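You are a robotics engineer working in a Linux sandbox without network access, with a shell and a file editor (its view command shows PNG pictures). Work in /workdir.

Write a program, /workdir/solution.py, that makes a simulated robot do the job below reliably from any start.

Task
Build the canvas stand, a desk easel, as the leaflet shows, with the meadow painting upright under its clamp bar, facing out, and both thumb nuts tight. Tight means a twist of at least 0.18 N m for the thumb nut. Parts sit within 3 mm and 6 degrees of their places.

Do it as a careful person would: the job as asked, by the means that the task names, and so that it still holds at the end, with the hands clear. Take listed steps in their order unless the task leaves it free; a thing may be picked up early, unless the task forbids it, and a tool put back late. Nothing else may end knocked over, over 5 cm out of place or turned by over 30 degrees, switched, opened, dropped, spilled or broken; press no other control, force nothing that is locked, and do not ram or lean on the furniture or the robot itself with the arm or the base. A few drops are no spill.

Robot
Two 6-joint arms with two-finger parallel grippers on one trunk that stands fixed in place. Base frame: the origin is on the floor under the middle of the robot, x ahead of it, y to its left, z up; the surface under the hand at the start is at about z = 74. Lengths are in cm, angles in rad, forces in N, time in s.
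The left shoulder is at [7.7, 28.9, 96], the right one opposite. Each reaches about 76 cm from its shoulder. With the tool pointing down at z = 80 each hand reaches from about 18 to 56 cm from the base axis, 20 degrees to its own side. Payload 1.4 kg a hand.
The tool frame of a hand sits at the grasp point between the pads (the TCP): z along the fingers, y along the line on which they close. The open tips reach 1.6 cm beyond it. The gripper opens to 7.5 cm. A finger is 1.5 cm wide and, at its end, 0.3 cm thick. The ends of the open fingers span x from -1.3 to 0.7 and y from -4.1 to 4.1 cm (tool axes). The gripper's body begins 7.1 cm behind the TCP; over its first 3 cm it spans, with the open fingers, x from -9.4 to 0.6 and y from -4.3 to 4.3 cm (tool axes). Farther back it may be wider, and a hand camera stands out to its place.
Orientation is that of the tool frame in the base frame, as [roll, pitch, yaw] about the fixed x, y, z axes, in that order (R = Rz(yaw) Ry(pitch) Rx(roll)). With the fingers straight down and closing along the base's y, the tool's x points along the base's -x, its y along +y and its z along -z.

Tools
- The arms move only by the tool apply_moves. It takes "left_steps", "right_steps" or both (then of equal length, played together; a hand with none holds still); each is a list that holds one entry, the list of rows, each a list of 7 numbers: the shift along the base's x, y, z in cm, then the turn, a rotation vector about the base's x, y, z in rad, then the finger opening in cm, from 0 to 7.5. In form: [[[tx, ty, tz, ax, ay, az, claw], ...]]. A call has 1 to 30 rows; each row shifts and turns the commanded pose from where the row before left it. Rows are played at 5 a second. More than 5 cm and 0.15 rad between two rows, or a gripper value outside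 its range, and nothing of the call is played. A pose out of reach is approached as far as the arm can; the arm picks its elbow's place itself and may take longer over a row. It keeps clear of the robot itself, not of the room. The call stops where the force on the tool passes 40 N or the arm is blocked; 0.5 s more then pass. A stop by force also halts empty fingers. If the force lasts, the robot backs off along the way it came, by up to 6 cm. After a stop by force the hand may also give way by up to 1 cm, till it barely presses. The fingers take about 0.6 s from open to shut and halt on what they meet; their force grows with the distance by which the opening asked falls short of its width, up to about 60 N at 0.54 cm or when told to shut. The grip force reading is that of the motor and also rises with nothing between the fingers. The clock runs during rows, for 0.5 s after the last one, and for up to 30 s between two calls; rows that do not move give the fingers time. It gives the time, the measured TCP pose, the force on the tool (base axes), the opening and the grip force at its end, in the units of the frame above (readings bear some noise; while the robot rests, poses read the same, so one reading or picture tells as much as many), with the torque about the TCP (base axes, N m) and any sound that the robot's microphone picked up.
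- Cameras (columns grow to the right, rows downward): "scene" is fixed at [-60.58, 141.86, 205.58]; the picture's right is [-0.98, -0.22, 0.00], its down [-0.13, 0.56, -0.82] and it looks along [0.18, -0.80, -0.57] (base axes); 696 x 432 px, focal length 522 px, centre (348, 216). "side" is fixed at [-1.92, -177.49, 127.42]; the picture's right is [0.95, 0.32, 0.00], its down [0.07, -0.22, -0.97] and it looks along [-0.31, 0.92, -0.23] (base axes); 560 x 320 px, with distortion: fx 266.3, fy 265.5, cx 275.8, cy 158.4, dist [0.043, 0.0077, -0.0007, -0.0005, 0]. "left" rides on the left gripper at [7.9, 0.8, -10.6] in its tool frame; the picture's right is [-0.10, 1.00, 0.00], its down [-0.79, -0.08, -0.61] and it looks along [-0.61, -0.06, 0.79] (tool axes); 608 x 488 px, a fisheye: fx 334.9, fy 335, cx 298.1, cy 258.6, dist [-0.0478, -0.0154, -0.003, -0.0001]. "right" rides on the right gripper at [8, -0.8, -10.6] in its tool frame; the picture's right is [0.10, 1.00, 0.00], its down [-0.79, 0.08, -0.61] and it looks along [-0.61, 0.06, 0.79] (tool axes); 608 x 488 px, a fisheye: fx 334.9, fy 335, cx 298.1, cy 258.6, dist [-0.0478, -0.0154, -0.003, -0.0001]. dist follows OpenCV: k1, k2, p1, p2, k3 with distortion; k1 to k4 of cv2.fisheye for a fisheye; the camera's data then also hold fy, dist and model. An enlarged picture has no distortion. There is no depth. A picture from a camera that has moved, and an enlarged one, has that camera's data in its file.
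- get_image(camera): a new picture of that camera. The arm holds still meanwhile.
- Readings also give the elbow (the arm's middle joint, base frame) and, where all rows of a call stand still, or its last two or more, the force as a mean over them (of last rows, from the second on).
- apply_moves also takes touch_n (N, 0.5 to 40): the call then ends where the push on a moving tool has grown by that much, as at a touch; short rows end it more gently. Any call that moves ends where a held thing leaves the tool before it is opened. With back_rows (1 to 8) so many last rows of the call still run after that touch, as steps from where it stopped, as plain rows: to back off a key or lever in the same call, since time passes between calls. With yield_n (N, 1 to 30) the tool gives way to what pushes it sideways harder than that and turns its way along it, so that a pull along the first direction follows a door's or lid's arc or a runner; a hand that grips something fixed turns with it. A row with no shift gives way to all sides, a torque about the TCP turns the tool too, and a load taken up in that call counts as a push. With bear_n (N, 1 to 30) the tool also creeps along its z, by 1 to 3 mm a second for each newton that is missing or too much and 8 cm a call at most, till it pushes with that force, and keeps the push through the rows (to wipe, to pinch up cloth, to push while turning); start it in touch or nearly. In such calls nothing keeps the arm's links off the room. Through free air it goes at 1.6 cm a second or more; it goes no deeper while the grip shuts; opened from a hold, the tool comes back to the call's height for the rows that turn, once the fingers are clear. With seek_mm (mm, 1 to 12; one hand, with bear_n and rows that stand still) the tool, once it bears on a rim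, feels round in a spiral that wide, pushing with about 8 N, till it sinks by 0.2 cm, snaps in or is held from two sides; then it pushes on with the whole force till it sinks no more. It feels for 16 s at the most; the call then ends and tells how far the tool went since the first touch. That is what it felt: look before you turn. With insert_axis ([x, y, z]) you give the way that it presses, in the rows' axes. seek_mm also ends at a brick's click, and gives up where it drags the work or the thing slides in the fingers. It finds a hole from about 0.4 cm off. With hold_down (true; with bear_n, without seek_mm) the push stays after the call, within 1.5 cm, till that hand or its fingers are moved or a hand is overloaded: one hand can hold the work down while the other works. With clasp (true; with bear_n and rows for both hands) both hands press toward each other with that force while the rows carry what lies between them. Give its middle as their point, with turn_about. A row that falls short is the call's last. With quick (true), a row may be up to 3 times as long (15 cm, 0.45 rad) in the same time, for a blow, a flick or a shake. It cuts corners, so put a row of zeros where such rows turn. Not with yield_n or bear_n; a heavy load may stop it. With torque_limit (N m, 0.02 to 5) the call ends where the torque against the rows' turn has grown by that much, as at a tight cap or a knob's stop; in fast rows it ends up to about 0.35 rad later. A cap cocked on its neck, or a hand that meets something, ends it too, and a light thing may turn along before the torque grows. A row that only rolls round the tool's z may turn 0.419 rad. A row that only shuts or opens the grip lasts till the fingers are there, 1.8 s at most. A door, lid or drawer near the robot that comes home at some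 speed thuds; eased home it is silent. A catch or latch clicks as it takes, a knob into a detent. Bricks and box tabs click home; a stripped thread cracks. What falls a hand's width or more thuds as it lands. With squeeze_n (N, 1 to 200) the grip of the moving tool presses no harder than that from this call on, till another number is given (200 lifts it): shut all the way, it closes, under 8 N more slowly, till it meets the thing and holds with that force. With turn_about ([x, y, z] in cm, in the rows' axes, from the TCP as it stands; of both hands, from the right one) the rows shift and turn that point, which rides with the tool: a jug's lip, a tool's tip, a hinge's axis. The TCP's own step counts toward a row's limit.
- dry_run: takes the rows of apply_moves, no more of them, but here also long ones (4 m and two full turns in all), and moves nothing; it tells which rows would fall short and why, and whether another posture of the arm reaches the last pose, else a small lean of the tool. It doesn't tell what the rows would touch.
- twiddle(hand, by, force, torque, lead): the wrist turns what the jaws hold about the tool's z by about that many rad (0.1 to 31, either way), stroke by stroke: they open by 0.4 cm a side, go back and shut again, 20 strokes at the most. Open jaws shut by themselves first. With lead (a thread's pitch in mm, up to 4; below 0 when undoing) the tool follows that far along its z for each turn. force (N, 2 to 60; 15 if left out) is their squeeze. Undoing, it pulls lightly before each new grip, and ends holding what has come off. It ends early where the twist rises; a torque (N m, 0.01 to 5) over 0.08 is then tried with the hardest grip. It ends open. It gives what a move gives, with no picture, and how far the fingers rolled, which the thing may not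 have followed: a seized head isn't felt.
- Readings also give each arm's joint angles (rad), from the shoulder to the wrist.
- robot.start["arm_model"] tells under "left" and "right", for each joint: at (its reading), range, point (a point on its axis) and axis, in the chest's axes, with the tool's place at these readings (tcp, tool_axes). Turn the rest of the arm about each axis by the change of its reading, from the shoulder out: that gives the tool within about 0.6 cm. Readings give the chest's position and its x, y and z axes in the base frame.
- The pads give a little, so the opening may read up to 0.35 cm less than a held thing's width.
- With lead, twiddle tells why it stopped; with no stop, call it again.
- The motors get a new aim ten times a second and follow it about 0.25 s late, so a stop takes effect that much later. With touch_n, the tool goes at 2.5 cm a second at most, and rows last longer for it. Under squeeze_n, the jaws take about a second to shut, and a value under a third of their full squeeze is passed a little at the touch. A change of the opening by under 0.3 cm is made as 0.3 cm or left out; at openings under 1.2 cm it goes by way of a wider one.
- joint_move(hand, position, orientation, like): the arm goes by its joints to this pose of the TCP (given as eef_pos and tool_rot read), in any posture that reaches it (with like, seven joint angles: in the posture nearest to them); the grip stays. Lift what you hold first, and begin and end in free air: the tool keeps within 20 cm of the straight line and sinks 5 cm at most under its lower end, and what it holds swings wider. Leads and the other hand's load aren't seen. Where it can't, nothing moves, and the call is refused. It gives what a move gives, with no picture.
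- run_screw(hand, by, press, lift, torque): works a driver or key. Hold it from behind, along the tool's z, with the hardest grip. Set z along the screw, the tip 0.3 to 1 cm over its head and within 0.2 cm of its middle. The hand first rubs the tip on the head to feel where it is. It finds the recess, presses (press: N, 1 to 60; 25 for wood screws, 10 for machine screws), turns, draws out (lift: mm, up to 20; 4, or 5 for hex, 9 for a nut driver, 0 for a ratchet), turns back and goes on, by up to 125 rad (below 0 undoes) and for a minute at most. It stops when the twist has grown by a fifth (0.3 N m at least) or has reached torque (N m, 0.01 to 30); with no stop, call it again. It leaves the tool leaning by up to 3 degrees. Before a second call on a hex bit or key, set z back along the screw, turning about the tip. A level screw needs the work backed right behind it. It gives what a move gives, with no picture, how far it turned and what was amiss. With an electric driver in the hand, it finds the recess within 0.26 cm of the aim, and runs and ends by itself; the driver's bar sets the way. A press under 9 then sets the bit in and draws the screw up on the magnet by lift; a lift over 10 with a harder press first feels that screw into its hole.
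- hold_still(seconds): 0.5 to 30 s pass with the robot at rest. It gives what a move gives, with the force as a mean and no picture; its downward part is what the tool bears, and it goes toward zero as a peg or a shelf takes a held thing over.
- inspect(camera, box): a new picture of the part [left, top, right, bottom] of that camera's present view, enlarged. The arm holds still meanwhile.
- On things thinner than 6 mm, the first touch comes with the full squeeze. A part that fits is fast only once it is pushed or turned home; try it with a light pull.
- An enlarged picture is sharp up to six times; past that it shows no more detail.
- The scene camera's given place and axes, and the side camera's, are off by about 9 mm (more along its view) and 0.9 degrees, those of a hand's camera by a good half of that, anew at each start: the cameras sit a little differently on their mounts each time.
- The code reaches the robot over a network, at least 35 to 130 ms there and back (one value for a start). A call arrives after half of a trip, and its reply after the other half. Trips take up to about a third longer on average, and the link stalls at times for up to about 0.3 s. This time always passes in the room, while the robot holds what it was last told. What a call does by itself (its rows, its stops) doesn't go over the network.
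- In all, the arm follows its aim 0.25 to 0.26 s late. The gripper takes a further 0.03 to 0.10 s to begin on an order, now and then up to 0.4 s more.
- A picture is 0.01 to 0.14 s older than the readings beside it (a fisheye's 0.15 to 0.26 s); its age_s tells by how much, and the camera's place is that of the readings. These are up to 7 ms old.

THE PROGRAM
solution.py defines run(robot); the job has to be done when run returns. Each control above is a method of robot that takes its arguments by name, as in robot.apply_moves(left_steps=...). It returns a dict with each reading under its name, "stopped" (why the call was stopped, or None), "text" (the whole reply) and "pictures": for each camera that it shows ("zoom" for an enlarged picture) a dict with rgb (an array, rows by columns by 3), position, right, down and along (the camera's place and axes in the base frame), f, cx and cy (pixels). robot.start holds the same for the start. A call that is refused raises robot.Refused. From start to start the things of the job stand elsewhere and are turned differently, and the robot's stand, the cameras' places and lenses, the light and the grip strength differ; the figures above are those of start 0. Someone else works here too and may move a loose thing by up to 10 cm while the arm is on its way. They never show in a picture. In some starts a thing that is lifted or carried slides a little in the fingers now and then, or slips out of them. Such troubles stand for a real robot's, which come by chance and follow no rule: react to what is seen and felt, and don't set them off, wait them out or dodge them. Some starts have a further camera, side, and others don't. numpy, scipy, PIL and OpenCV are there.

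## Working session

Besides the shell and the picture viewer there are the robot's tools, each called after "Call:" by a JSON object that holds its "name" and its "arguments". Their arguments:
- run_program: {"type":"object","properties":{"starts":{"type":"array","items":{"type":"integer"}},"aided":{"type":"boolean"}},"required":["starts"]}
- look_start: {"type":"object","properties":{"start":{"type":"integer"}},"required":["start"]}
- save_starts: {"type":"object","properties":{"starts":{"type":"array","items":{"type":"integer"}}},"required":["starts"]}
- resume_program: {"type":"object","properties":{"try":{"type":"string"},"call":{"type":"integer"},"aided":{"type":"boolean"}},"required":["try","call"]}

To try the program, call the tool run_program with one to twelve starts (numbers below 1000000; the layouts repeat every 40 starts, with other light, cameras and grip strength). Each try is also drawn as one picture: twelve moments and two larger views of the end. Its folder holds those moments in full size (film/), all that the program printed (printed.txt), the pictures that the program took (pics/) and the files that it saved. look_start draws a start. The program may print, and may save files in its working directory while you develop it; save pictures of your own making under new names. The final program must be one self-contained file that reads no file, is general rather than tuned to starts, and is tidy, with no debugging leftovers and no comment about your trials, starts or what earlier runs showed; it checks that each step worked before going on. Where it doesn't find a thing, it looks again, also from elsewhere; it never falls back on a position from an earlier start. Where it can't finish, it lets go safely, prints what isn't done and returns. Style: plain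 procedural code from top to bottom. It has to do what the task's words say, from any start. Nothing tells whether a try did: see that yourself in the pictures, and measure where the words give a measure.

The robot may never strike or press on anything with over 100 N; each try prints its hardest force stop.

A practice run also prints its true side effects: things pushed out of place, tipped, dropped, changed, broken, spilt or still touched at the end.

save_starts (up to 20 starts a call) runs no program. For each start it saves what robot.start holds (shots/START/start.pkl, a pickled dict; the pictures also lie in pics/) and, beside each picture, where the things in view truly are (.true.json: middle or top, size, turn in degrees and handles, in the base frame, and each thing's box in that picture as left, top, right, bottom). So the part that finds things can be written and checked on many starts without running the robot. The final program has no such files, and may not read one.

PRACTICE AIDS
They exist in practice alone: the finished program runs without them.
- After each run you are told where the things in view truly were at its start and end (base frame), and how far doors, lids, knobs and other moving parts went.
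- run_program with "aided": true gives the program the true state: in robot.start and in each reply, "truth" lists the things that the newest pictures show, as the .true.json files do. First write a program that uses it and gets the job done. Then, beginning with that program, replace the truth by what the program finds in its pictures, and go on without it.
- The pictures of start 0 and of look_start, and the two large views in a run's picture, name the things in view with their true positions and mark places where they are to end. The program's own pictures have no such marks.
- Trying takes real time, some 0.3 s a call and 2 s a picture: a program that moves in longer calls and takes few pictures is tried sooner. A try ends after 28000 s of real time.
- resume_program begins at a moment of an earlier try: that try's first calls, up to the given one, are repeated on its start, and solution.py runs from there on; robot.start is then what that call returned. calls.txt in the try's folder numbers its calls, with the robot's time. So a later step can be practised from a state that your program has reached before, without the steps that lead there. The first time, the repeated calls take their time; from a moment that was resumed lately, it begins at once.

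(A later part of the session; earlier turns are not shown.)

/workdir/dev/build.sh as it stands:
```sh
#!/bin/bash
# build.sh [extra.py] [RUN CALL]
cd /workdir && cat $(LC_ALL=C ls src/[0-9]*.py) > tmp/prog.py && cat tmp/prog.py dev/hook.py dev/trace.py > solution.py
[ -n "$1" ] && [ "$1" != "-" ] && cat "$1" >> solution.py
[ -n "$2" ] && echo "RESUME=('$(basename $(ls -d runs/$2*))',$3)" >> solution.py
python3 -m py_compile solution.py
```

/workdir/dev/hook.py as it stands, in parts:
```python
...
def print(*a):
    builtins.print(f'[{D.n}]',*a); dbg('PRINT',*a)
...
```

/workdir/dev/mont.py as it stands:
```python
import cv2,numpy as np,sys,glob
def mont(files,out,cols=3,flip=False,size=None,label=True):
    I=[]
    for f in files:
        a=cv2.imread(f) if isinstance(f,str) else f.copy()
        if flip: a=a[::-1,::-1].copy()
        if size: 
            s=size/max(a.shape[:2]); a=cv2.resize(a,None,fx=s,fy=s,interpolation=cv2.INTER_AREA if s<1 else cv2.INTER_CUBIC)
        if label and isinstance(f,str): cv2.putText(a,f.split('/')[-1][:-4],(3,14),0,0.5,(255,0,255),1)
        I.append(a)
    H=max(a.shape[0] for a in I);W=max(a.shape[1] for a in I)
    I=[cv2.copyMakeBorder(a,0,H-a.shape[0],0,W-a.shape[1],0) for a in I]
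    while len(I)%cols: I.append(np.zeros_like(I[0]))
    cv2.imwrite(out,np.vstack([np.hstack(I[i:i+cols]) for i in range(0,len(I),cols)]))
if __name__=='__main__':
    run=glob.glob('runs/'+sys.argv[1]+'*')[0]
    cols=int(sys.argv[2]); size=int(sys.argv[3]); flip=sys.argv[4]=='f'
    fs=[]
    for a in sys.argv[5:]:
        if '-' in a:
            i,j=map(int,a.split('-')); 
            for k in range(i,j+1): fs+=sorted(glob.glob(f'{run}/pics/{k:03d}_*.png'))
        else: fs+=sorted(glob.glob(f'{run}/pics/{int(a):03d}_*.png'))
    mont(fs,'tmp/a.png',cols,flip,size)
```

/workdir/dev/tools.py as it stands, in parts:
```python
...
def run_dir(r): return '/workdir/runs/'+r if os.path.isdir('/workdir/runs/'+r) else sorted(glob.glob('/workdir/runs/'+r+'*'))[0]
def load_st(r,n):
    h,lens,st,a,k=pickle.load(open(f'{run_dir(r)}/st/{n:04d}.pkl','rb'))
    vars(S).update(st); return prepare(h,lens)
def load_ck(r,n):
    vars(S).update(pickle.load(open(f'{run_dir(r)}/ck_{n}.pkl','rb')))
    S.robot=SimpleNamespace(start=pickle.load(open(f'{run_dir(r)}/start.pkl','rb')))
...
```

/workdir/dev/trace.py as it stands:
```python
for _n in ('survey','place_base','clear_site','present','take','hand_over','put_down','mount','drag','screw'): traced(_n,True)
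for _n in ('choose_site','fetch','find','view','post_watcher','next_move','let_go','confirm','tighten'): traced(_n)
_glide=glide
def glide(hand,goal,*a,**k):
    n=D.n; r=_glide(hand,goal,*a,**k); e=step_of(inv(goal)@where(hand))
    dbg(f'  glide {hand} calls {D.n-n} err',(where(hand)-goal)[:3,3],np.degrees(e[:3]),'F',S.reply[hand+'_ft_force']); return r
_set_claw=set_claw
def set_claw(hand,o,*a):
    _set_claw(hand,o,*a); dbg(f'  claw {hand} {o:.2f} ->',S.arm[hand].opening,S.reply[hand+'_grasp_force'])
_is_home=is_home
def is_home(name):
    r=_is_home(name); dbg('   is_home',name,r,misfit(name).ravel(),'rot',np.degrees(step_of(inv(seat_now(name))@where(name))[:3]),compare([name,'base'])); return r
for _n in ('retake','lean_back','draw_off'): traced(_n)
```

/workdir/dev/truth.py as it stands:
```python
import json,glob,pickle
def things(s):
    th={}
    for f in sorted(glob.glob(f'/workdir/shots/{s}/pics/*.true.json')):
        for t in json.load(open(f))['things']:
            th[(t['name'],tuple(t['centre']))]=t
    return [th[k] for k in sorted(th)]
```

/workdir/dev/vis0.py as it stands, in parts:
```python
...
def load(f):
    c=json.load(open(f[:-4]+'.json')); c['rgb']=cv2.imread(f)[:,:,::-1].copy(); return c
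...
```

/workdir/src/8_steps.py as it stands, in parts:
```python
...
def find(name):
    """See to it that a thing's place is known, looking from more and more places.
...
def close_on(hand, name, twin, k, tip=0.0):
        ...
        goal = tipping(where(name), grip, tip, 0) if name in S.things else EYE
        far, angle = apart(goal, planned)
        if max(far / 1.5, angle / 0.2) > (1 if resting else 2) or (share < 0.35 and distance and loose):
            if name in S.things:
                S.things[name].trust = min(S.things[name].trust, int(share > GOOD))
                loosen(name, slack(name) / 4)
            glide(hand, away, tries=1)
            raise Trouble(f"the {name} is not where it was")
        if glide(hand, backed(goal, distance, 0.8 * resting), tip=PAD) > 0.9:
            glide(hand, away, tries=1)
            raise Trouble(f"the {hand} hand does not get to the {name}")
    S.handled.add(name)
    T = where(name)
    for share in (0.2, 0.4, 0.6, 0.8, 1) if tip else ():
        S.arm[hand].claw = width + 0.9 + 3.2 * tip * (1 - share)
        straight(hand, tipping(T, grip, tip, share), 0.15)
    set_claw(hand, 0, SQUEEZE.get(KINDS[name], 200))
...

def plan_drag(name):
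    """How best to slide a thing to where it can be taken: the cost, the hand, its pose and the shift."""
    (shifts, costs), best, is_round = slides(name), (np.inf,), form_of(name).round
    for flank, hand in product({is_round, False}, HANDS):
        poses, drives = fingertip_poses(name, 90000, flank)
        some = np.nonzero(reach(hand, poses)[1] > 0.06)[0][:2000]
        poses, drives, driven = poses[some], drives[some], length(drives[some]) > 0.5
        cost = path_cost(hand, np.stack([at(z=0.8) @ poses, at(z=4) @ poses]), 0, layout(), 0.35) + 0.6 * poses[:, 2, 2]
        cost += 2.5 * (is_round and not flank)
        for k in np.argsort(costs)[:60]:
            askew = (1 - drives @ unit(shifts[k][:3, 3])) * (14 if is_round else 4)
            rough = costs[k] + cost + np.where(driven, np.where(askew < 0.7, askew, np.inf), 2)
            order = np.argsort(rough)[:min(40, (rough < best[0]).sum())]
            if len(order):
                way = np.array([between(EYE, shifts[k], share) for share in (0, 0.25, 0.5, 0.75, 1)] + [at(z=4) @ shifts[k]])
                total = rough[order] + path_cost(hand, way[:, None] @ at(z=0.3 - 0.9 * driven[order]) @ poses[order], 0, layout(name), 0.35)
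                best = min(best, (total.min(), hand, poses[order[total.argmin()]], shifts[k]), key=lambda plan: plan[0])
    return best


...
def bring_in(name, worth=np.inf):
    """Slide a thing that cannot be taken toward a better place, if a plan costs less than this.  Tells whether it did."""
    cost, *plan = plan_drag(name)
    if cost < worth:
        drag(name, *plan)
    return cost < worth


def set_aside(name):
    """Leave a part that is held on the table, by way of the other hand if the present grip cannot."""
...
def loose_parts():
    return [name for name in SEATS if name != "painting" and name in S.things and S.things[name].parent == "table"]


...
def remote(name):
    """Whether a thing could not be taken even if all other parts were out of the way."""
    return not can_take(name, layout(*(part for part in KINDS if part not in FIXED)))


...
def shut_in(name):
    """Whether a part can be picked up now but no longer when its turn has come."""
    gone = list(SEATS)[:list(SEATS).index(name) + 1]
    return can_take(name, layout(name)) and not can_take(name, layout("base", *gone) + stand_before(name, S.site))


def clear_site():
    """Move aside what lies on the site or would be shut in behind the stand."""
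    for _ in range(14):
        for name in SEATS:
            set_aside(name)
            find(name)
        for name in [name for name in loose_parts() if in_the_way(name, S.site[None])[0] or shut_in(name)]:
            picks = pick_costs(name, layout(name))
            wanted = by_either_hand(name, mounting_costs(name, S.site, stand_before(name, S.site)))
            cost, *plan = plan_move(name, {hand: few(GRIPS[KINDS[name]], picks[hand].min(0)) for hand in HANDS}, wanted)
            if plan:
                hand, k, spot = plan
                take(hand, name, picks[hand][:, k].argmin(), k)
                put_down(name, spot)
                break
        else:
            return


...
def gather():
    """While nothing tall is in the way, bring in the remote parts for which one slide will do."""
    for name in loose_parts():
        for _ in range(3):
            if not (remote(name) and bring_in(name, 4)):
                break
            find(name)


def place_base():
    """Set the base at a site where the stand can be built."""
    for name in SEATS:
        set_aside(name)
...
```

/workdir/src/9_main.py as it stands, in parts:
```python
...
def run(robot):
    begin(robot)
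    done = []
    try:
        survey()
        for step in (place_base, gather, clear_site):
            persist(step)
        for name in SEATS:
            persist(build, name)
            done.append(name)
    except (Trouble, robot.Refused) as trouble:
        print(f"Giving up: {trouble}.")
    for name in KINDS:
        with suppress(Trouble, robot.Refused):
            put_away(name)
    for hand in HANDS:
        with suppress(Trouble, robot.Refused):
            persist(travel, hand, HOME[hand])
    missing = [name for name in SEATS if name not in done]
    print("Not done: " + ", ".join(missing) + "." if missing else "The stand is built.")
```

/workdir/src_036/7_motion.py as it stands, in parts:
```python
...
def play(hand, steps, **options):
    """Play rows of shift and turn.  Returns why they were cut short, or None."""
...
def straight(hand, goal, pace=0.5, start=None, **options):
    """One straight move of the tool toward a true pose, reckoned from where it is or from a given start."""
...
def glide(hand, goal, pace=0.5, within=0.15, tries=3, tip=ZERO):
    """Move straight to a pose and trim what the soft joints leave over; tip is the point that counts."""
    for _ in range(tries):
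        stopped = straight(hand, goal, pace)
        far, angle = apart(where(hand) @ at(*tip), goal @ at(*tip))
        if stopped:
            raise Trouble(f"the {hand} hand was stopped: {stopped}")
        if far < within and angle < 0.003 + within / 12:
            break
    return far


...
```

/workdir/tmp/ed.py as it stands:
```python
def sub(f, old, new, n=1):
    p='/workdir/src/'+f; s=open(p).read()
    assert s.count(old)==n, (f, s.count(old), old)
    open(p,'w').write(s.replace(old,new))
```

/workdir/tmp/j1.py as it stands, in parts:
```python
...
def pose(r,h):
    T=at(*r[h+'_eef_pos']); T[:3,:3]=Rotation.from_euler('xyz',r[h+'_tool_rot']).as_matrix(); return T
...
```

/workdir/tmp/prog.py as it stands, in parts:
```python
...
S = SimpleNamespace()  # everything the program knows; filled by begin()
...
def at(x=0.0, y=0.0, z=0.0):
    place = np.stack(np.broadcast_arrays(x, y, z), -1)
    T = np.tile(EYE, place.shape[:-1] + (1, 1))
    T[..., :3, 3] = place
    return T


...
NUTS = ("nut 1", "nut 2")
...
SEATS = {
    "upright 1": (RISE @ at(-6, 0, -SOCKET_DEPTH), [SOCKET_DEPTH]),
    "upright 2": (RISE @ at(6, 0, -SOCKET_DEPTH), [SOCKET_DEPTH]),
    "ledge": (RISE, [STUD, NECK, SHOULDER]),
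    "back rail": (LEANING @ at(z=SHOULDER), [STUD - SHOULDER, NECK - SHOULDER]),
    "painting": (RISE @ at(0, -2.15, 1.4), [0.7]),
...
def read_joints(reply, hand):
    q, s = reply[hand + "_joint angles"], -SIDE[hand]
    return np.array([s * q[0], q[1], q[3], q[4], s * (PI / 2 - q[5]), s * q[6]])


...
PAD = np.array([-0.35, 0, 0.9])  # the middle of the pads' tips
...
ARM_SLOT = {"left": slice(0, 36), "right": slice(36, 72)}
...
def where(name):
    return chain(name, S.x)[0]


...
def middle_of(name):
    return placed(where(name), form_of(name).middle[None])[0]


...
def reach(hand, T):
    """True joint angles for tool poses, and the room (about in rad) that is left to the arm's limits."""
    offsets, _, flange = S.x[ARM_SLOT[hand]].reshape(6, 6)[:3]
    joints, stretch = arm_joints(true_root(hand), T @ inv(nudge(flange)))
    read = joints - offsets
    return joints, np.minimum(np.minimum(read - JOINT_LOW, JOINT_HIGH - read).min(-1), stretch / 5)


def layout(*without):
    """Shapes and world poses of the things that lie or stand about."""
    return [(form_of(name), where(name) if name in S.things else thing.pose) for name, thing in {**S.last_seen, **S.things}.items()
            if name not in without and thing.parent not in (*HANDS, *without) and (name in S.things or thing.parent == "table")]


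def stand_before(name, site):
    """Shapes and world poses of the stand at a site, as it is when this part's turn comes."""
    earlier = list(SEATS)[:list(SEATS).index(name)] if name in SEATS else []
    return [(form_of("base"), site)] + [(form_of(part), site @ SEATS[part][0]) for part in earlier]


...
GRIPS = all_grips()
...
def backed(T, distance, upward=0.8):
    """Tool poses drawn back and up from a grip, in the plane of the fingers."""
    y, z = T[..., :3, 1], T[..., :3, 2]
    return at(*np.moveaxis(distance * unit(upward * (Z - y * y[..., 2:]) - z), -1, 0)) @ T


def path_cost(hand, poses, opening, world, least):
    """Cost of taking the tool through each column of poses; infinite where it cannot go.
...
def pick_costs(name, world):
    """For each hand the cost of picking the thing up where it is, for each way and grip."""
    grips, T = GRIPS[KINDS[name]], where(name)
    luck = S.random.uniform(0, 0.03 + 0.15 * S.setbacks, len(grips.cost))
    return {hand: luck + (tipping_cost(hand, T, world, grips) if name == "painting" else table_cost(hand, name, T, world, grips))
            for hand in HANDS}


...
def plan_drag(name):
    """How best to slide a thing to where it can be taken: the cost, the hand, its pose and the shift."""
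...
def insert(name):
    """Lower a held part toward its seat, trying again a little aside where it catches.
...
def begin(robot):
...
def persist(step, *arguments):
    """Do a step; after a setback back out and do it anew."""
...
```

View /workdir/tmp/a.png

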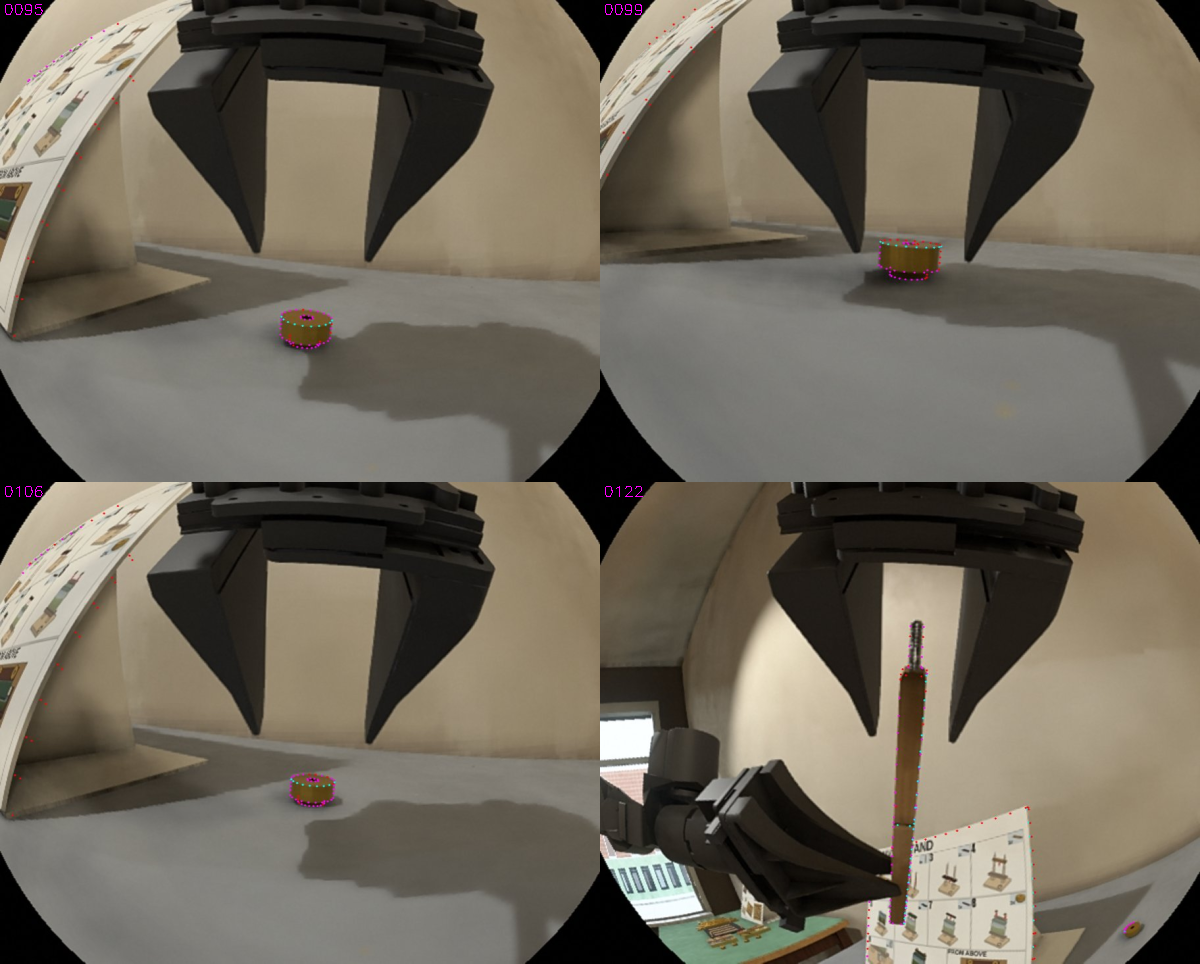

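```bash
cd /workdir; cat > tmp/r1.py <<'EOF'
import sys,pickle; sys.path.insert(0,'/workdir/dev')
from tools import *
r,h,a,b=sys.argv[1],sys.argv[2],int(sys.argv[3]),int(sys.argv[4])
log=pickle.load(open(run_dir(r)+'/log.pkl','rb'))
for n,name,kw,rep in log:
    if a<=n<=b:
        st=kw.get(h+'_steps'); 
        print(n,name,np.array(st[0])[:,:6].sum(0).round(2) if st else '',rep.get(h+'_eef_pos'),read_joints(rep,h).round(3) if h+'_joint angles' in rep else '',rep.get(h+'_ft_force'),[t['centre'] for t in rep.get('truth') or [] if 'nut' in t['name'] and 'centre' in t], '|',[l for l in rep['text'].split('\n') if 'short' in l or 'reach' in l or 'clear' in l])
EOF
python3 tmp/r1.py 038_start115 right 94 106 | cut -c1-420; python3 - <<'EOF'
import sys; sys.path.insert(0,'/workdir/dev')
from tools import *
pic=load_st('038_start115',99); print(S.x[ARM_SLOT['right']].reshape(6,6)); print(where('right'),middle_of('nut 2')); print(reach('right',where('right')))
load_ck('038_start115',106); print(middle_of('nut 2'))
for h,c in pick_costs('nut 2',layout('nut 2')).items(): print(h,c.min())
print(plan_drag('nut 2')[:2])
load_ck('038_start115',32); print(middle_of('nut 2'))
for h,c in pick_costs('nut 2',layout('nut 2')).items(): print(h,c.min(),c.min(0).argmin(),GRIPS['nut'].pose[c.min(0).argmin()])
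print(plan_drag('nut 2'))
EOF
```

```text
94 apply_moves [33.73 18.98 -2.56 -0.09 -0.59  0.14] [68.56, -5.77, 82.13] [ 0.408  1.161  0.918  0.138 -0.225  0.248] [-1.6, -1.8, 0.9] [[31.6, -4.5, 74.7], [72.0, -6.1, 74.7]] | []
95 get_image  None  None [[31.6, -4.5, 74.7], [72.0, -6.1, 74.7]] | []
96 apply_moves [ 2.2   0.18 -3.75  0.01 -0.01  0.01] [71.04, -5.54, 78.66] [ 0.393  1.367  0.656  0.171 -0.201  0.243] [-6.4, -2.0, 0.5] [[31.6, -4.5, 74.7], [72.0, -6.1, 74.7]] | []
97 apply_moves [-0.19 -0.21 -0.2  -0.01  0.    0.  ] [70.61, -5.82, 77.81] [ 0.389  1.365  0.677  0.171 -0.192  0.229] [-1.9, 0.3, -0.8] [[31.6, -4.5, 74.7], [72.0, -6.1, 74.7]] | []
98 apply_moves [ 0.17  0.14  0.55  0.   -0.01 -0.01] [70.81, -5.54, 78.3] [ 0.393  1.361  0.674  0.164 -0.194  0.23 ] [2.4, 1.0, -1.4] [[31.6, -4.5, 74.7], [72.0, -6.1, 74.7]] | []
99 get_image  None  None [[31.6, -4.5, 74.7], [72.0, -6.1, 74.7]] | []
100 apply_moves [ 0.43  0.11 -0.41  0.   -0.01  0.01] [71.35, -5.46, 78.37] [ 0.391  1.391  0.623  0.168 -0.192  0.222] [2.2, 1.3, 0.0] [[31.6, -4.5, 74.7], [72.0, -6.1, 74.7]] | []
101 apply_moves [-0.13 -0.07 -0.49 -0.    0.01  0.01] [70.97, -5.62, 77.42] [ 0.389  1.391  0.649  0.161 -0.185  0.222] [-3.2, -1.1, -0.2] [[31.6, -4.5, 74.7], [72.0, -6.1, 74.7]] | []
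102 apply_moves [ 0.29  0.09  0.45  0.   -0.01  0.  ] [71.55, -5.37, 78.54] [ 0.389  1.405  0.59   0.185 -0.185  0.222] [-6.7, -3.1, 1.8] [[31.6, -4.5, 74.7], [72.0, -6.1, 74.7]] | []
103 apply_moves [0. 0. 0. 0. 0. 0.] [71.29, -5.44, 78.15] [ 0.389  1.396  0.616  0.176 -0.178  0.215] [-3.8, -2.4, 1.0] [[31.6, -4.5, 74.7], [75.3, -6.2, 74.7]] | []
104 apply_moves [0. 0. 0. 0. 0. 0.] [71.31, -5.46, 77.93] [ 0.389  1.403  0.611  0.176 -0.178  0.215] [-1.2, -0.1, -2.2] [[31.6, -4.5, 74.7], [75.3, -6.2, 74.7]] | []
105 apply_moves [-2.42 -0.36  4.29  0.    0.01 -0.03] [68.93, -5.9, 82.03] [ 0.401  1.171  0.906  0.129 -0.206  0.241] [6.3, 2.7, -1.2] [[31.6, -4.5, 74.7], [75.3, -6.2, 74.7]] | []
106 get_image  None  None [[31.6, -4.5, 74.7], [75.3, -6.2, 74.7]] | []
[[ 0.01   0.013  0.004  0.079 -0.031 -0.025]
 [ 0.001 -0.014  0.001  3.157  0.259 -0.35 ]
 [ 0.002  0.002 -0.001  0.108  0.011 -0.022]
 [ 0.    -0.    -0.     0.     0.     0.   ]
 [ 0.003  0.003  0.003  0.219 -0.101  0.463]
 [-0.    -0.    -0.    -0.    -0.    -0.   ]]
[[-0.64  -0.1    0.761 72.259]
 [-0.063  0.995  0.078 -5.905]
 [-0.765  0.002 -0.644 76.453]
 [ 0.     0.     0.     1.   ]] [73.326 -6.003 74.676]
(array([ 0.403,  1.377,  0.674,  0.254, -0.225,  0.205]), np.float64(0.2416741209556065))
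[76.55  -5.817 74.674]
left inf
right inf
(np.float64(6.284400848562894), 'right')
[73.337 -6.066 74.687]
left inf 0 [[-1.  0.  0. -0.]
 [ 0.  1.  0.  0.]
 [-0.  0. -1.  2.]
 [ 0.  0.  0.  1.]]
right inf 0 [[-1.  0.  0. -0.]
 [ 0.  1.  0.  0.]
 [-0.  0. -1.  2.]
 [ 0.  0.  0.  1.]]
(np.float64(4.116820463794873), 'right', array([[ 0.153, -0.583,  0.798, 73.591],
       [-0.988, -0.097,  0.119, -8.586],
       [ 0.008, -0.807, -0.59 , 76.542],
       [ 0.   ,  0.   ,  0.   ,  1.   ]]), array([[ 1.   ,  0.   ,  0.   , -2.122],
       [ 0.   ,  1.   ,  0.   ,  2.156],
       [ 0.   ,  0.   ,  1.   ,  0.   ],
       [ 0.   ,  0.   ,  0.   ,  1.   ]]))
```

```bash
cd /workdir; ls runs/038_start115 | grep -v ck_; head -c 1500 runs/038_start115/calls.txt; ls runs/038_start115/pics | head -8; ls runs/038_start115/pics | wc -l; cat runs/038_start115/pics/$(ls runs/038_start115/pics | grep json | grep -v true | sed -n 8p) | head -c 800
```

```text
calls.txt
dbg.txt
film
film.png
log.pkl
ov
pics
printed.txt
solution.py
st
start.pkl
1 1.6 s apply_moves
2 3.1 s apply_moves
3 5.7 s apply_moves
4 8.5 s apply_moves
5 8.5 s get_image
6 16.0 s apply_moves
7 16.1 s get_image
8 21.1 s apply_moves
9 21.2 s get_image
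10 27.4 s apply_moves
11 27.4 s get_image
12 31.8 s apply_moves
13 31.8 s get_image
14 36.3 s apply_moves
15 36.4 s get_image
16 41.7 s apply_moves
17 41.7 s get_image
18 46.3 s apply_moves
19 50.0 s apply_moves
20 50.0 s get_image
21 54.7 s apply_moves
22 54.8 s get_image
23 59.3 s apply_moves
24 59.3 s get_image
25 64.3 s apply_moves
26 64.4 s get_image
27 69.1 s apply_moves
28 69.2 s get_image
29 73.3 s apply_moves
30 73.4 s get_image
31 78.5 s apply_moves
32 78.6 s get_image
33 80.2 s apply_moves
34 83.2 s apply_moves
35 83.2 s get_image
36 96.6 s apply_moves
37 100.2 s apply_moves
38 100.3 s get_image
39 102.4 s apply_moves
40 102.5 s get_image
41 104.0 s apply_moves
42 105.5 s apply_moves
43 107.8 s apply_moves
44 107.9 s get_image
45 114.3 s apply_moves
46 114.3 s get_image
47 117.2 s apply_moves
48 118.2 s apply_moves
49 118.2 s get_image
50 119.4 s apply_moves
51 120.2 s apply_moves
52 122.6 s apply_moves
53 122.7 s get_image
54 124.8 s apply_moves
55 129.9 s apply_moves
56 130.0 s get_image
57 132.0 s apply_moves
58 133.0 s apply_moves
59 134.0 s apply_moves
60 134.1 s get_image
61 135.4 s apply_moves
62 136.4 s apply_moves
63 137.8 s apply_moves
64 137.9 s get_image
65 145.5 s apply_moves
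66 145.6 s get_image
67 149.0 s apply_moves
68 150.0 s apply_moves
69 150.1 s get_image
70 151.4 s appl000_left.json
000_left.png
000_right.json
000_right.png
000_scene.json
000_scene.png
000_side.json
000_side.png
360
{"position": [36.34, 25.42, 115.42], "right": [0.9787, 0.0897, 0.1848], "down": [-0.0878, -0.6306, 0.7711], "along": [0.1857, -0.771, -0.6093], "f": 334.9, "cx": 298.1, "cy": 258.6, "fy": 335.0, "dist": [-0.0478, -0.0154, -0.003, -0.0001], "model": "fisheye", "age_s": 0.205}
```

View /workdir/runs/038_start113/film.png

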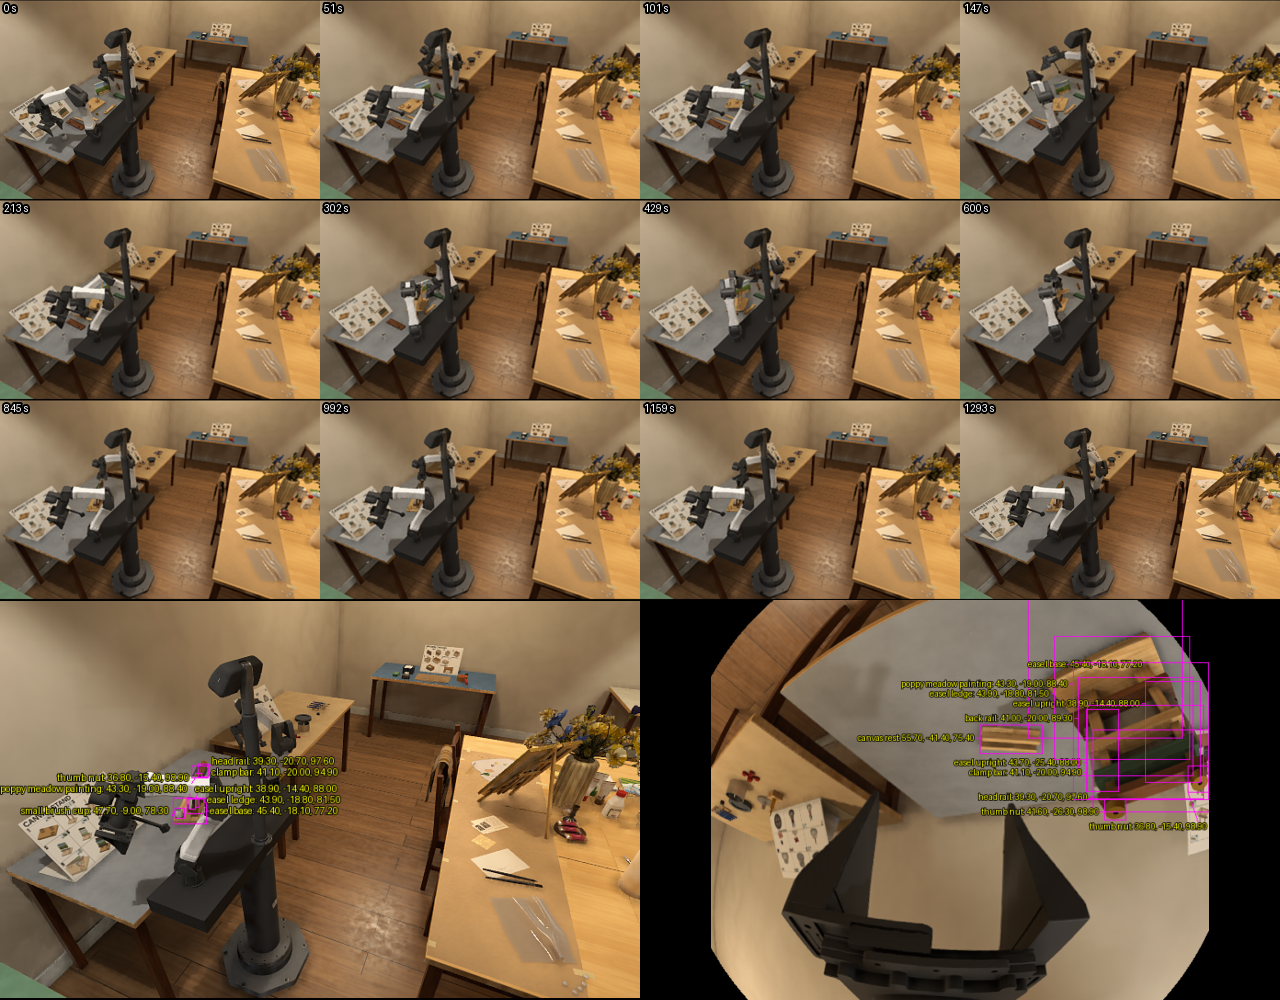

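```bash
cd /workdir; cat > tmp/e1.py <<'EOF'
import sys; sys.path.insert(0,'tmp')
from ed import sub
sub('7_motion.py','''        stopped = straight(hand, goal, pace)
        far, angle''','''        stopped = straight(hand, goal, pace)
        if not stopped and tries > 1 and S.arm[hand].joints[2] < 0.85:  # a stretched arm takes long to settle
            stopped = play(hand, np.zeros((15, 6)))
        far, angle''')
sub('8_steps.py','''        if glide(hand, backed(goal, distance, 0.8 * resting), tip=PAD) > 0.9:''',
'''        if glide(hand, backed(goal, distance, 0.8 * resting), tip=PAD) > (0.45 if name in NUTS and not distance else 0.9):''')
sub('8_steps.py','''def plan_drag(name):
    """How best to slide a thing to where it can be taken: the cost, the hand, its pose and the shift."""''',
'''def plan_drag(name, also=()):
    """How best to slide a thing to where it can be taken, if these things were also there.
    Returns the cost, the hand, its pose and the shift."""''')
sub('8_steps.py','''at(z=4) @ poses]), 0, layout(), 0.35) + 0.6''','''at(z=4) @ poses]), 0, [*layout(), *also], 0.35) + 0.6''')
sub('8_steps.py','''                total = rough[order] + path_cost(hand, way[:, None] @ at(z=0.3 - 0.9 * driven[order]) @ poses[order], 0, layout(name), 0.35)
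''','''                way = way[:, None] @ at(z=0.3 - 0.9 * driven[order]) @ poses[order]
                total = rough[order] + path_cost(hand, way, 0, [*layout(name), *also], 0.35)
''')
sub('8_steps.py','''    """Move aside what lies on the site or would be shut in behind the stand."""
    for _ in range(14):
        for name in SEATS:
            set_aside(name)
            find(name)
''','''    """Move aside what lies on the site or would be shut in behind the stand."""
    for attempt in range(14):
        for name in SEATS:
            set_aside(name)
            find(name)
        if not attempt:
            gather()
''')
sub('8_steps.py','''    """While nothing tall is in the way, bring in the remote parts for which one slide will do."""
    for name in loose_parts():
        for _ in range(3):
            if not (remote(name) and bring_in(name, 4)):
                break
            find(name)
''','''    """While nothing tall is in the way, bring in the remote parts for which one slide will do
    and those that would be much harder to get at later on."""
    for name in loose_parts():
        for _ in range(4):
            if not remote(name):
                break
            later = 0 if S.site is None else plan_drag(name, stand_before(name, S.site))[0]
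            if not bring_in(name, max(4, later - 1.5)):
                break
            find(name)
''')
sub('9_main.py','''(place_base, gather, clear_site)''','''(place_base, clear_site)''')
EOF
python3 tmp/e1.py; bash dev/build.sh; cat dev/x_go.py; cat dev/simall.sh; python3 - <<'EOF'
import sys; sys.path.insert(0,'/workdir/dev')
from tools import *
for ck in (92,106):
    load_ck('038_start115',ck); t=time.time()
    print(ck,remote('nut 2'),shut_in('nut 2'),plan_drag('nut 2')[:2],plan_drag('nut 2',stand_before('nut 2',S.site))[:2],time.time()-t)
EOF
```

```text
def _run(robot):
    begin(robot)
    todo=list(SEATS)[list(SEATS).index(FROM):]
    try:
        for name in todo: persist(build,name)
    except Trouble as t: print('Giving up',t)
    for hand in HANDS: travel(hand,HOME[hand])
export OMP_NUM_THREADS=1 OPENBLAS_NUM_THREADS=1; cd /workdir
L=${@:-$(seq 0 39)}
echo $L | tr ' ' '\n' | xargs -P 2 -n 2 python3 dev/simplan.py > tmp/s0.txt 2>&1; sort -n tmp/s0.txt | sed 's/upright/up/g; s/backrail/back/g; s/headrail/head/g; s/clampbar/clamp/g; s/painting/pt/g'
92 False True (np.float64(2.490413378919715), 'right') (inf,) 7.588268280029297
106 True False (np.float64(6.424724262146075), 'right') (inf,) 6.4804863929748535
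```

```bash
cd /workdir; cat > tmp/x.py <<'EOF'

def _run(robot):
    begin(robot)
    persist(clear_site)
    print('nut',middle_of('nut 2'),remote('nut 2'),shut_in('nut 2'))
EOF
bash dev/build.sh tmp/x.py 038_start115 106
```

```text
(no output)
```

Call:
{"name": "resume_program", "arguments": {"try": "038_start115", "call": 106, "aided": true}}

```text
start 115: the program ran to its end; ended at 488 s after 96 calls; force stops 0; side effects: none; picture: runs/039_start115/film.png
truly, at the start (base frame, cm): easel base middle [49.7, 5.1, 77.2], turned -93.0 degrees; easel upright middle [48.5, 21.9, 74.6], turned -90.0 degrees; easel upright middle [46.2, 25.8, 74.6], turned -92.0 degrees; easel ledge middle [41.0, 38.9, 75.0], turned 27.0 degrees; back rail middle [32.3, 8.3, 74.9], turned 108.0 degrees; clamp bar middle [47.7, -41.8, 75.0], turned -67.0 degrees; head rail middle [38.9, -12.3, 74.6], turned -13.0 degrees; poppy meadow painting middle [54.8, -21.0, 81.3], turned -106.0 degrees; small brush cup middle [37.8, 52.8, 76.1], turned -123.0 degrees; thumb nut middle [31.6, -4.5, 74.7], turned 110.0 degrees; thumb nut middle [72.0, -6.1, 74.7], turned -106.0 degrees; canvas rest middle [54.8, -21.0, 75.4], turned -106.0 degrees
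truly, at the end (base frame, cm): easel base middle [38.4, -20.2, 77.2], turned 83.0 degrees; easel upright middle [48.5, 21.9, 74.6], turned -90.0 degrees; easel upright middle [46.2, 25.8, 74.6], turned -92.0 degrees; easel ledge middle [41.0, 38.9, 75.0], turned 27.0 degrees; back rail middle [32.3, 8.3, 74.9], turned 108.0 degrees; clamp bar middle [47.7, -41.8, 75.0], turned -67.0 degrees; head rail middle [41.3, -47.9, 74.6], turned -62.0 degrees; poppy meadow painting middle [54.9, -21.1, 81.3], turned -106.0 degrees; small brush cup middle [37.8, 52.8, 76.1], turned -123.0 degrees; thumb nut middle [71.8, -5.1, 74.7], turned -145.0 degrees; canvas rest middle [54.9, -21.0, 75.4], turned -106.0 degrees; leaflet middle [74.8, 25.6, 87.3], turned -98.0 degrees
[202] nut [73.39 -4.8  74.7 ] True False
calls 202 clock 487.8 real 428
```

```bash
cd /workdir; grep -v "absorb\|claw\|discover\|find" runs/039_start115/dbg.txt | cut -c1-150 | grep -v "view" | head -70; python3 tmp/r1.py 039_start115 right 107 140 | cut -c1-220 | grep -v "get_image\|0. 0. 0. 0. 0. 0.\] None"
```

```text
[ 106    0.0] CHECKPOINT clear_site  
[ 106    0.0] > clear_site 
[ 106    0.0] CHECKPOINT drag nut 2 right 
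[ 106    0.0] > drag nut 2 right
[ 116  252.4]   glide right calls 4 err [ 0.03  0.01 -0.26] [0.49 0.1  0.21] F [6.2, 2.8, -1.6]
[ 121  260.5] < drag nut 2 right  36.9s
[ 128  281.0] CHECKPOINT drag nut 2 right leaflet:(-0.6,0.6,-0.2) base:(1.2,0.1,0.0) clamp bar:(1.2,-0.0,-0.0) upright 1:(1.2,0.3,-0.0) upright 2:(1.2
[ 128  281.0] > drag nut 2 right
[ 137  306.8]   glide right calls 4 err [-0.01  0.03 -0.18] [ 0.03  0.14 -0.01] F [1.1, 1.2, 0.4]
[ 140  323.4]    slid [-3.99  0.28] -0.39 [7.3, 0.0, 6.3]
[ 141  327.3]    slid [-6.03  0.46] -0.39 [6.4, 0.3, 5.4]
[ 145  332.0] < drag nut 2 right  44.3s
[ 151  345.3] CHECKPOINT drag nut 2 right leaflet:(-0.6,0.6,-0.2) base:(1.2,0.1,0.0) clamp bar:(1.2,-0.0,-0.0) upright 1:(1.2,0.3,-0.0) upright 2:(1.2
[ 151  345.3] > drag nut 2 right
[ 161  376.6]   glide right calls 4 err [-0.01  0.12  0.1 ] [ 0.03 -0.14 -0.  ] F [-3.5, -0.8, 1.3]
[ 164  391.1]    slid [-3.73  0.75] -0.91 [6.3, 0.5, 6.4]
[ 168  396.1] < drag nut 2 right  43.1s
[ 181  424.3] CHECKPOINT drag nut 2 right leaflet:(-0.6,0.6,-0.2) base:(1.2,0.1,0.0) clamp bar:(1.3,-0.0,-0.0) upright 1:(1.2,0.3,-0.0) upright 2:(1.2
[ 181  424.3] > drag nut 2 right
[ 189  455.9]   glide right calls 2 err [0.05 0.03 0.12] [ 0.27  0.07 -0.03] F [-5.4, -2.3, 1.3]
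[ 191  466.0]    slid [-1.24  1.68] 0.13 [6.2, 2.0, 5.5]
[ 195  470.8] < drag nut 2 right  39.0s
[ 202  487.8] < clear_site   266.8s
[ 202  487.8] PRINT nut [73.39 -4.8  74.7 ] True False
[ 202  487.8] CHECKPOINT end leaflet:(-0.6,0.6,-0.2) base:(1.2,0.1,0.0) clamp bar:(1.2,-0.0,-0.0) upright 1:(1.2,0.3,-0.0) upright 2:(1.2,0.3,-0.0) ba
107 apply_moves  [68.92, -5.88, 82.04] [ 0.401  1.169  0.908  0.129 -0.206  0.241] [4.3, 1.8, -0.8] [[31.6, -4.5, 74.7], [75.3, -6.2, 74.7]] | []
108 apply_moves [0. 0. 0. 0. 0. 0.] [69.06, -5.85, 82.37] [ 0.401  1.169  0.901  0.131 -0.211  0.241] [-2.5, -1.3, -0.5] [[31.6, -4.5, 74.7], [75.3, -6.2, 74.7]] | []
109 apply_moves [ 5.19 -0.91  1.22 -1.78 -0.14  0.76] [74.1, -6.82, 83.38] [ 0.4    1.309  0.749  0.131 -0.047 -1.728] [7.1, 3.0, -1.3] [[31.6, -4.5, 74.7], [75.3, -6.2, 74.7]] | []
110 apply_moves [-0.47  0.68 -0.73  0.01  0.02  0.01] [73.7, -6.19, 82.89] [ 0.408  1.312  0.754  0.134 -0.042 -1.717] [3.3, 1.2, 0.3] [[31.6, -4.5, 74.7], [75.3, -6.2, 74.7]] | []
112 apply_moves [0. 0. 0. 0. 0. 0.] [73.7, -6.22, 82.87] [ 0.408  1.312  0.754  0.134 -0.042 -1.717] [1.0, 0.5, -0.3] [[31.6, -4.5, 74.7], [75.3, -6.2, 74.7]] | []
113 apply_moves [ 0.36  0.09 -3.94  0.   -0.    0.  ] [74.28, -6.03, 79.32] [ 0.407  1.431  0.663  0.091 -0.04  -1.714] [-7.2, -3.0, 1.9] [[31.6, -4.5, 74.7], [75.3, -6.2, 74.7]] | []
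114 apply_moves [0. 0. 0. 0. 0. 0.] [74.28, -6.03, 79.33] [ 0.407  1.433  0.663  0.091 -0.04  -1.714] [-5.0, -2.2, 1.3] [[31.6, -4.5, 74.7], [75.3, -6.2, 74.7]] | []
115 apply_moves [-0.22 -0.1  -0.32 -0.01  0.01  0.  ] [74.05, -6.14, 78.67] [ 0.407  1.429  0.693  0.065 -0.04  -1.714] [7.1, 3.4, -1.4] [[31.6, -4.5, 74.7], [75.4, -6.2, 74.7]] | []
116 apply_moves [0. 0. 0. 0. 0. 0.] [74.05, -6.15, 78.67] [ 0.407  1.429  0.695  0.063 -0.04  -1.714] [6.2, 2.8, -1.6] [[31.6, -4.5, 74.7], [75.4, -6.2, 74.7]] | []
117 apply_moves [-0.9  -0.07  0.    0.    0.    0.  ] [73.94, -5.62, 78.16] [ 0.415  1.426  0.773 -0.07  -0.049 -1.714] [-3.3, -0.8, 5.6] [[31.6, -4.5, 74.7], [75.4, -6.0, 74.8]] | []
118 apply_moves [-0.01 -0.04  5.5  -0.   -0.   -0.  ] [73.14, -6.16, 81.37] [ 0.412  1.307  0.827  0.063 -0.043 -1.716] [5.9, 2.1, -2.1] [[31.6, -4.5, 74.7], [75.4, -6.2, 74.7]] | []
119 apply_moves [-0.   -0.01  2.16 -0.   -0.   -0.  ] [73.05, -6.16, 83.52] [ 0.414  1.258  0.84   0.101 -0.043 -1.716] [2.9, 0.7, -1.5] [[31.6, -4.5, 74.7], [75.4, -6.2, 74.7]] | []
120 apply_moves [0. 0. 0. 0. 0. 0.] [73.02, -6.21, 83.44] [ 0.412  1.257  0.843  0.101 -0.042 -1.716] [5.2, 1.8, -1.6] [[31.6, -4.5, 74.7], [75.4, -6.2, 74.7]] | []
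122 apply_moves [0. 0. 0. 0. 0. 0.] [73.08, -6.23, 83.67] [ 0.41   1.255  0.838  0.105 -0.038 -1.716] [-3.6, -1.8, 0.4] [[31.6, -4.5, 74.7], [75.4, -6.2, 74.7]] | []
123 apply_moves [-1.47 -5.03  1.2   2.89  0.39 -1.09] [71.74, -11.3, 85.28] [ 0.199  1.089  1.089 -0.03   0.067  1.302] [2.7, 0.3, 0.4] [[31.6, -4.5, 74.7], [75.4, -6.2, 74.7]] | []
124 apply_moves [-0.43  0.17 -1.02  0.02  0.03 -0.01] [71.32, -11.07, 84.36] [ 0.202  1.096  1.096 -0.019  0.07   1.333] [-2.4, -1.1, 2.0] [[31.6, -4.5, 74.7], [75.4, -6.2, 74.7]] | []
126 apply_moves [0. 0. 0. 0. 0. 0.] [71.32, -11.06, 84.33] [ 0.202  1.096  1.098 -0.019  0.07   1.333] [-2.2, -0.9, 1.3] [[31.6, -4.5, 74.7], [75.4, -6.2, 74.7]] | []
127 apply_moves [-3.4   7.03 -1.8  -2.21 -1.05  1.1 ] [67.93, -3.79, 82.53] [ 0.435  1.126  0.993  0.176  0.11  -1.251] [-0.2, 0.4, 0.6] [[31.6, -4.5, 74.7], [75.4, -6.2, 74.7]] | []
129 apply_moves  [67.88, -3.82, 82.43] [ 0.435  1.126  0.995  0.176  0.11  -1.251] [-0.6, -0.6, 0.1] [[31.6, -4.5, 74.7], [75.4, -6.2, 74.7]] | []
130 apply_moves [0. 0. 0. 0. 0. 0.] [67.91, -3.84, 82.49] [ 0.433  1.127  0.986  0.188  0.114 -1.253] [-4.3, -2.7, 0.0] [[31.6, -4.5, 74.7], [75.4, -6.2, 74.7]] | []
131 apply_moves [ 5.82 -2.34  0.07 -0.4  -0.36  0.04] [73.5, -6.28, 82.26] [ 0.438  1.33   0.796  0.021 -0.169 -1.682] [-4.5, -1.3, 1.4] [[31.6, -4.5, 74.7], [75.4, -6.2, 74.7]] | []
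133 apply_moves [0. 0. 0. 0. 0. 0.] [73.5, -6.33, 82.1] [ 0.436  1.332  0.803  0.01  -0.169 -1.682] [2.9, 1.6, 0.2] [[31.6, -4.5, 74.7], [75.4, -6.2, 74.7]] | []
134 apply_moves [ 0.28  0.34 -3.25  0.   -0.01  0.  ] [73.96, -5.79, 79.33] [ 0.442  1.438  0.717 -0.031 -0.173 -1.686] [-6.9, -3.8, 2.3] [[31.6, -4.5, 74.7], [75.4, -6.2, 74.7]] | []
135 apply_moves [0. 0. 0. 0. 0. 0.] [73.97, -5.78, 79.34] [ 0.442  1.438  0.717 -0.031 -0.173 -1.686] [-4.4, -3.0, 2.3] [[31.6, -4.5, 74.7], [75.4, -6.2, 74.7]] | []
136 apply_moves [-0.13 -0.3  -0.47 -0.    0.01 -0.  ] [73.84, -6.04, 78.72] [ 0.44   1.443  0.726 -0.04  -0.176 -1.684] [2.3, 2.3, -0.4] [[31.6, -4.5, 74.7], [75.4, -6.2, 74.7]] | []
137 apply_moves [0. 0. 0. 0. 0. 0.] [73.79, -6.07, 78.6] [ 0.44   1.443  0.728 -0.04  -0.176 -1.684] [1.1, 1.2, 0.4] [[31.6, -4.5, 74.7], [75.4, -6.2, 74.7]] | []
138 apply_moves [-0.9   0.09  0.    0.    0.    0.  ] [73.87, -5.84, 78.1] [ 0.449  1.468  0.771 -0.183 -0.202 -1.684] [0.9, 0.0, 6.6] [[31.6, -4.5, 74.7], [75.5, -6.1, 74.8]] | []
139 apply_moves [-1.76  0.21 -0.02  0.    0.    0.  ] [72.63, -5.48, 77.98] [ 0.464  1.421  0.929 -0.344 -0.223 -1.682] [5.8, 1.8, 4.9] [[31.6, -4.5, 74.7], [75.2, -6.0, 74.9]] | []
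140 apply_moves [-2.74  0.33 -0.03  0.    0.    0.  ] [69.79, -5.49, 77.67] [ 0.489  1.316  1.15  -0.438 -0.244 -1.641] [7.3, 0.0, 6.3] [[31.6, -4.5, 74.7], [75.4, -6.3, 74.7]] | []
```

```bash
cd /workdir; bash dev/build.sh tmp/x.py 038_start115 92
```

```text
(no output)
```

Call:
{"name": "resume_program", "arguments": {"try": "038_start115", "call": 92, "aided": true}}

```text
start 115: the program ran to its end; ended at 287 s after 38 calls; force stops 1, the hardest at 40 N; side effects: none; picture: runs/040_start115/film.png
truly, at the start (base frame, cm): easel base middle [49.7, 5.1, 77.2], turned -93.0 degrees; easel upright middle [48.5, 21.9, 74.6], turned -90.0 degrees; easel upright middle [46.2, 25.8, 74.6], turned -92.0 degrees; easel ledge middle [41.0, 38.9, 75.0], turned 27.0 degrees; back rail middle [32.3, 8.3, 74.9], turned 108.0 degrees; clamp bar middle [47.7, -41.8, 75.0], turned -67.0 degrees; head rail middle [38.9, -12.3, 74.6], turned -13.0 degrees; poppy meadow painting middle [54.8, -21.0, 81.3], turned -106.0 degrees; small brush cup middle [37.8, 52.8, 76.1], turned -123.0 degrees; thumb nut middle [31.6, -4.5, 74.7], turned 110.0 degrees; thumb nut middle [72.0, -6.1, 74.7], turned -106.0 degrees; canvas rest middle [54.8, -21.0, 75.4], turned -106.0 degrees
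truly, at the end (base frame, cm): 
[113] Setback: the nut 2 left the fingers.
[128] Setback: the right hand was stopped: stopped in row 9 (right hand): the force on the tool passed its limit at 40 N (the readings are from after the stop); the commanded pose is now the measured one.
[130] nut [78.61 -4.53 74.69] True False
calls 130 clock 287.2 real 237
```

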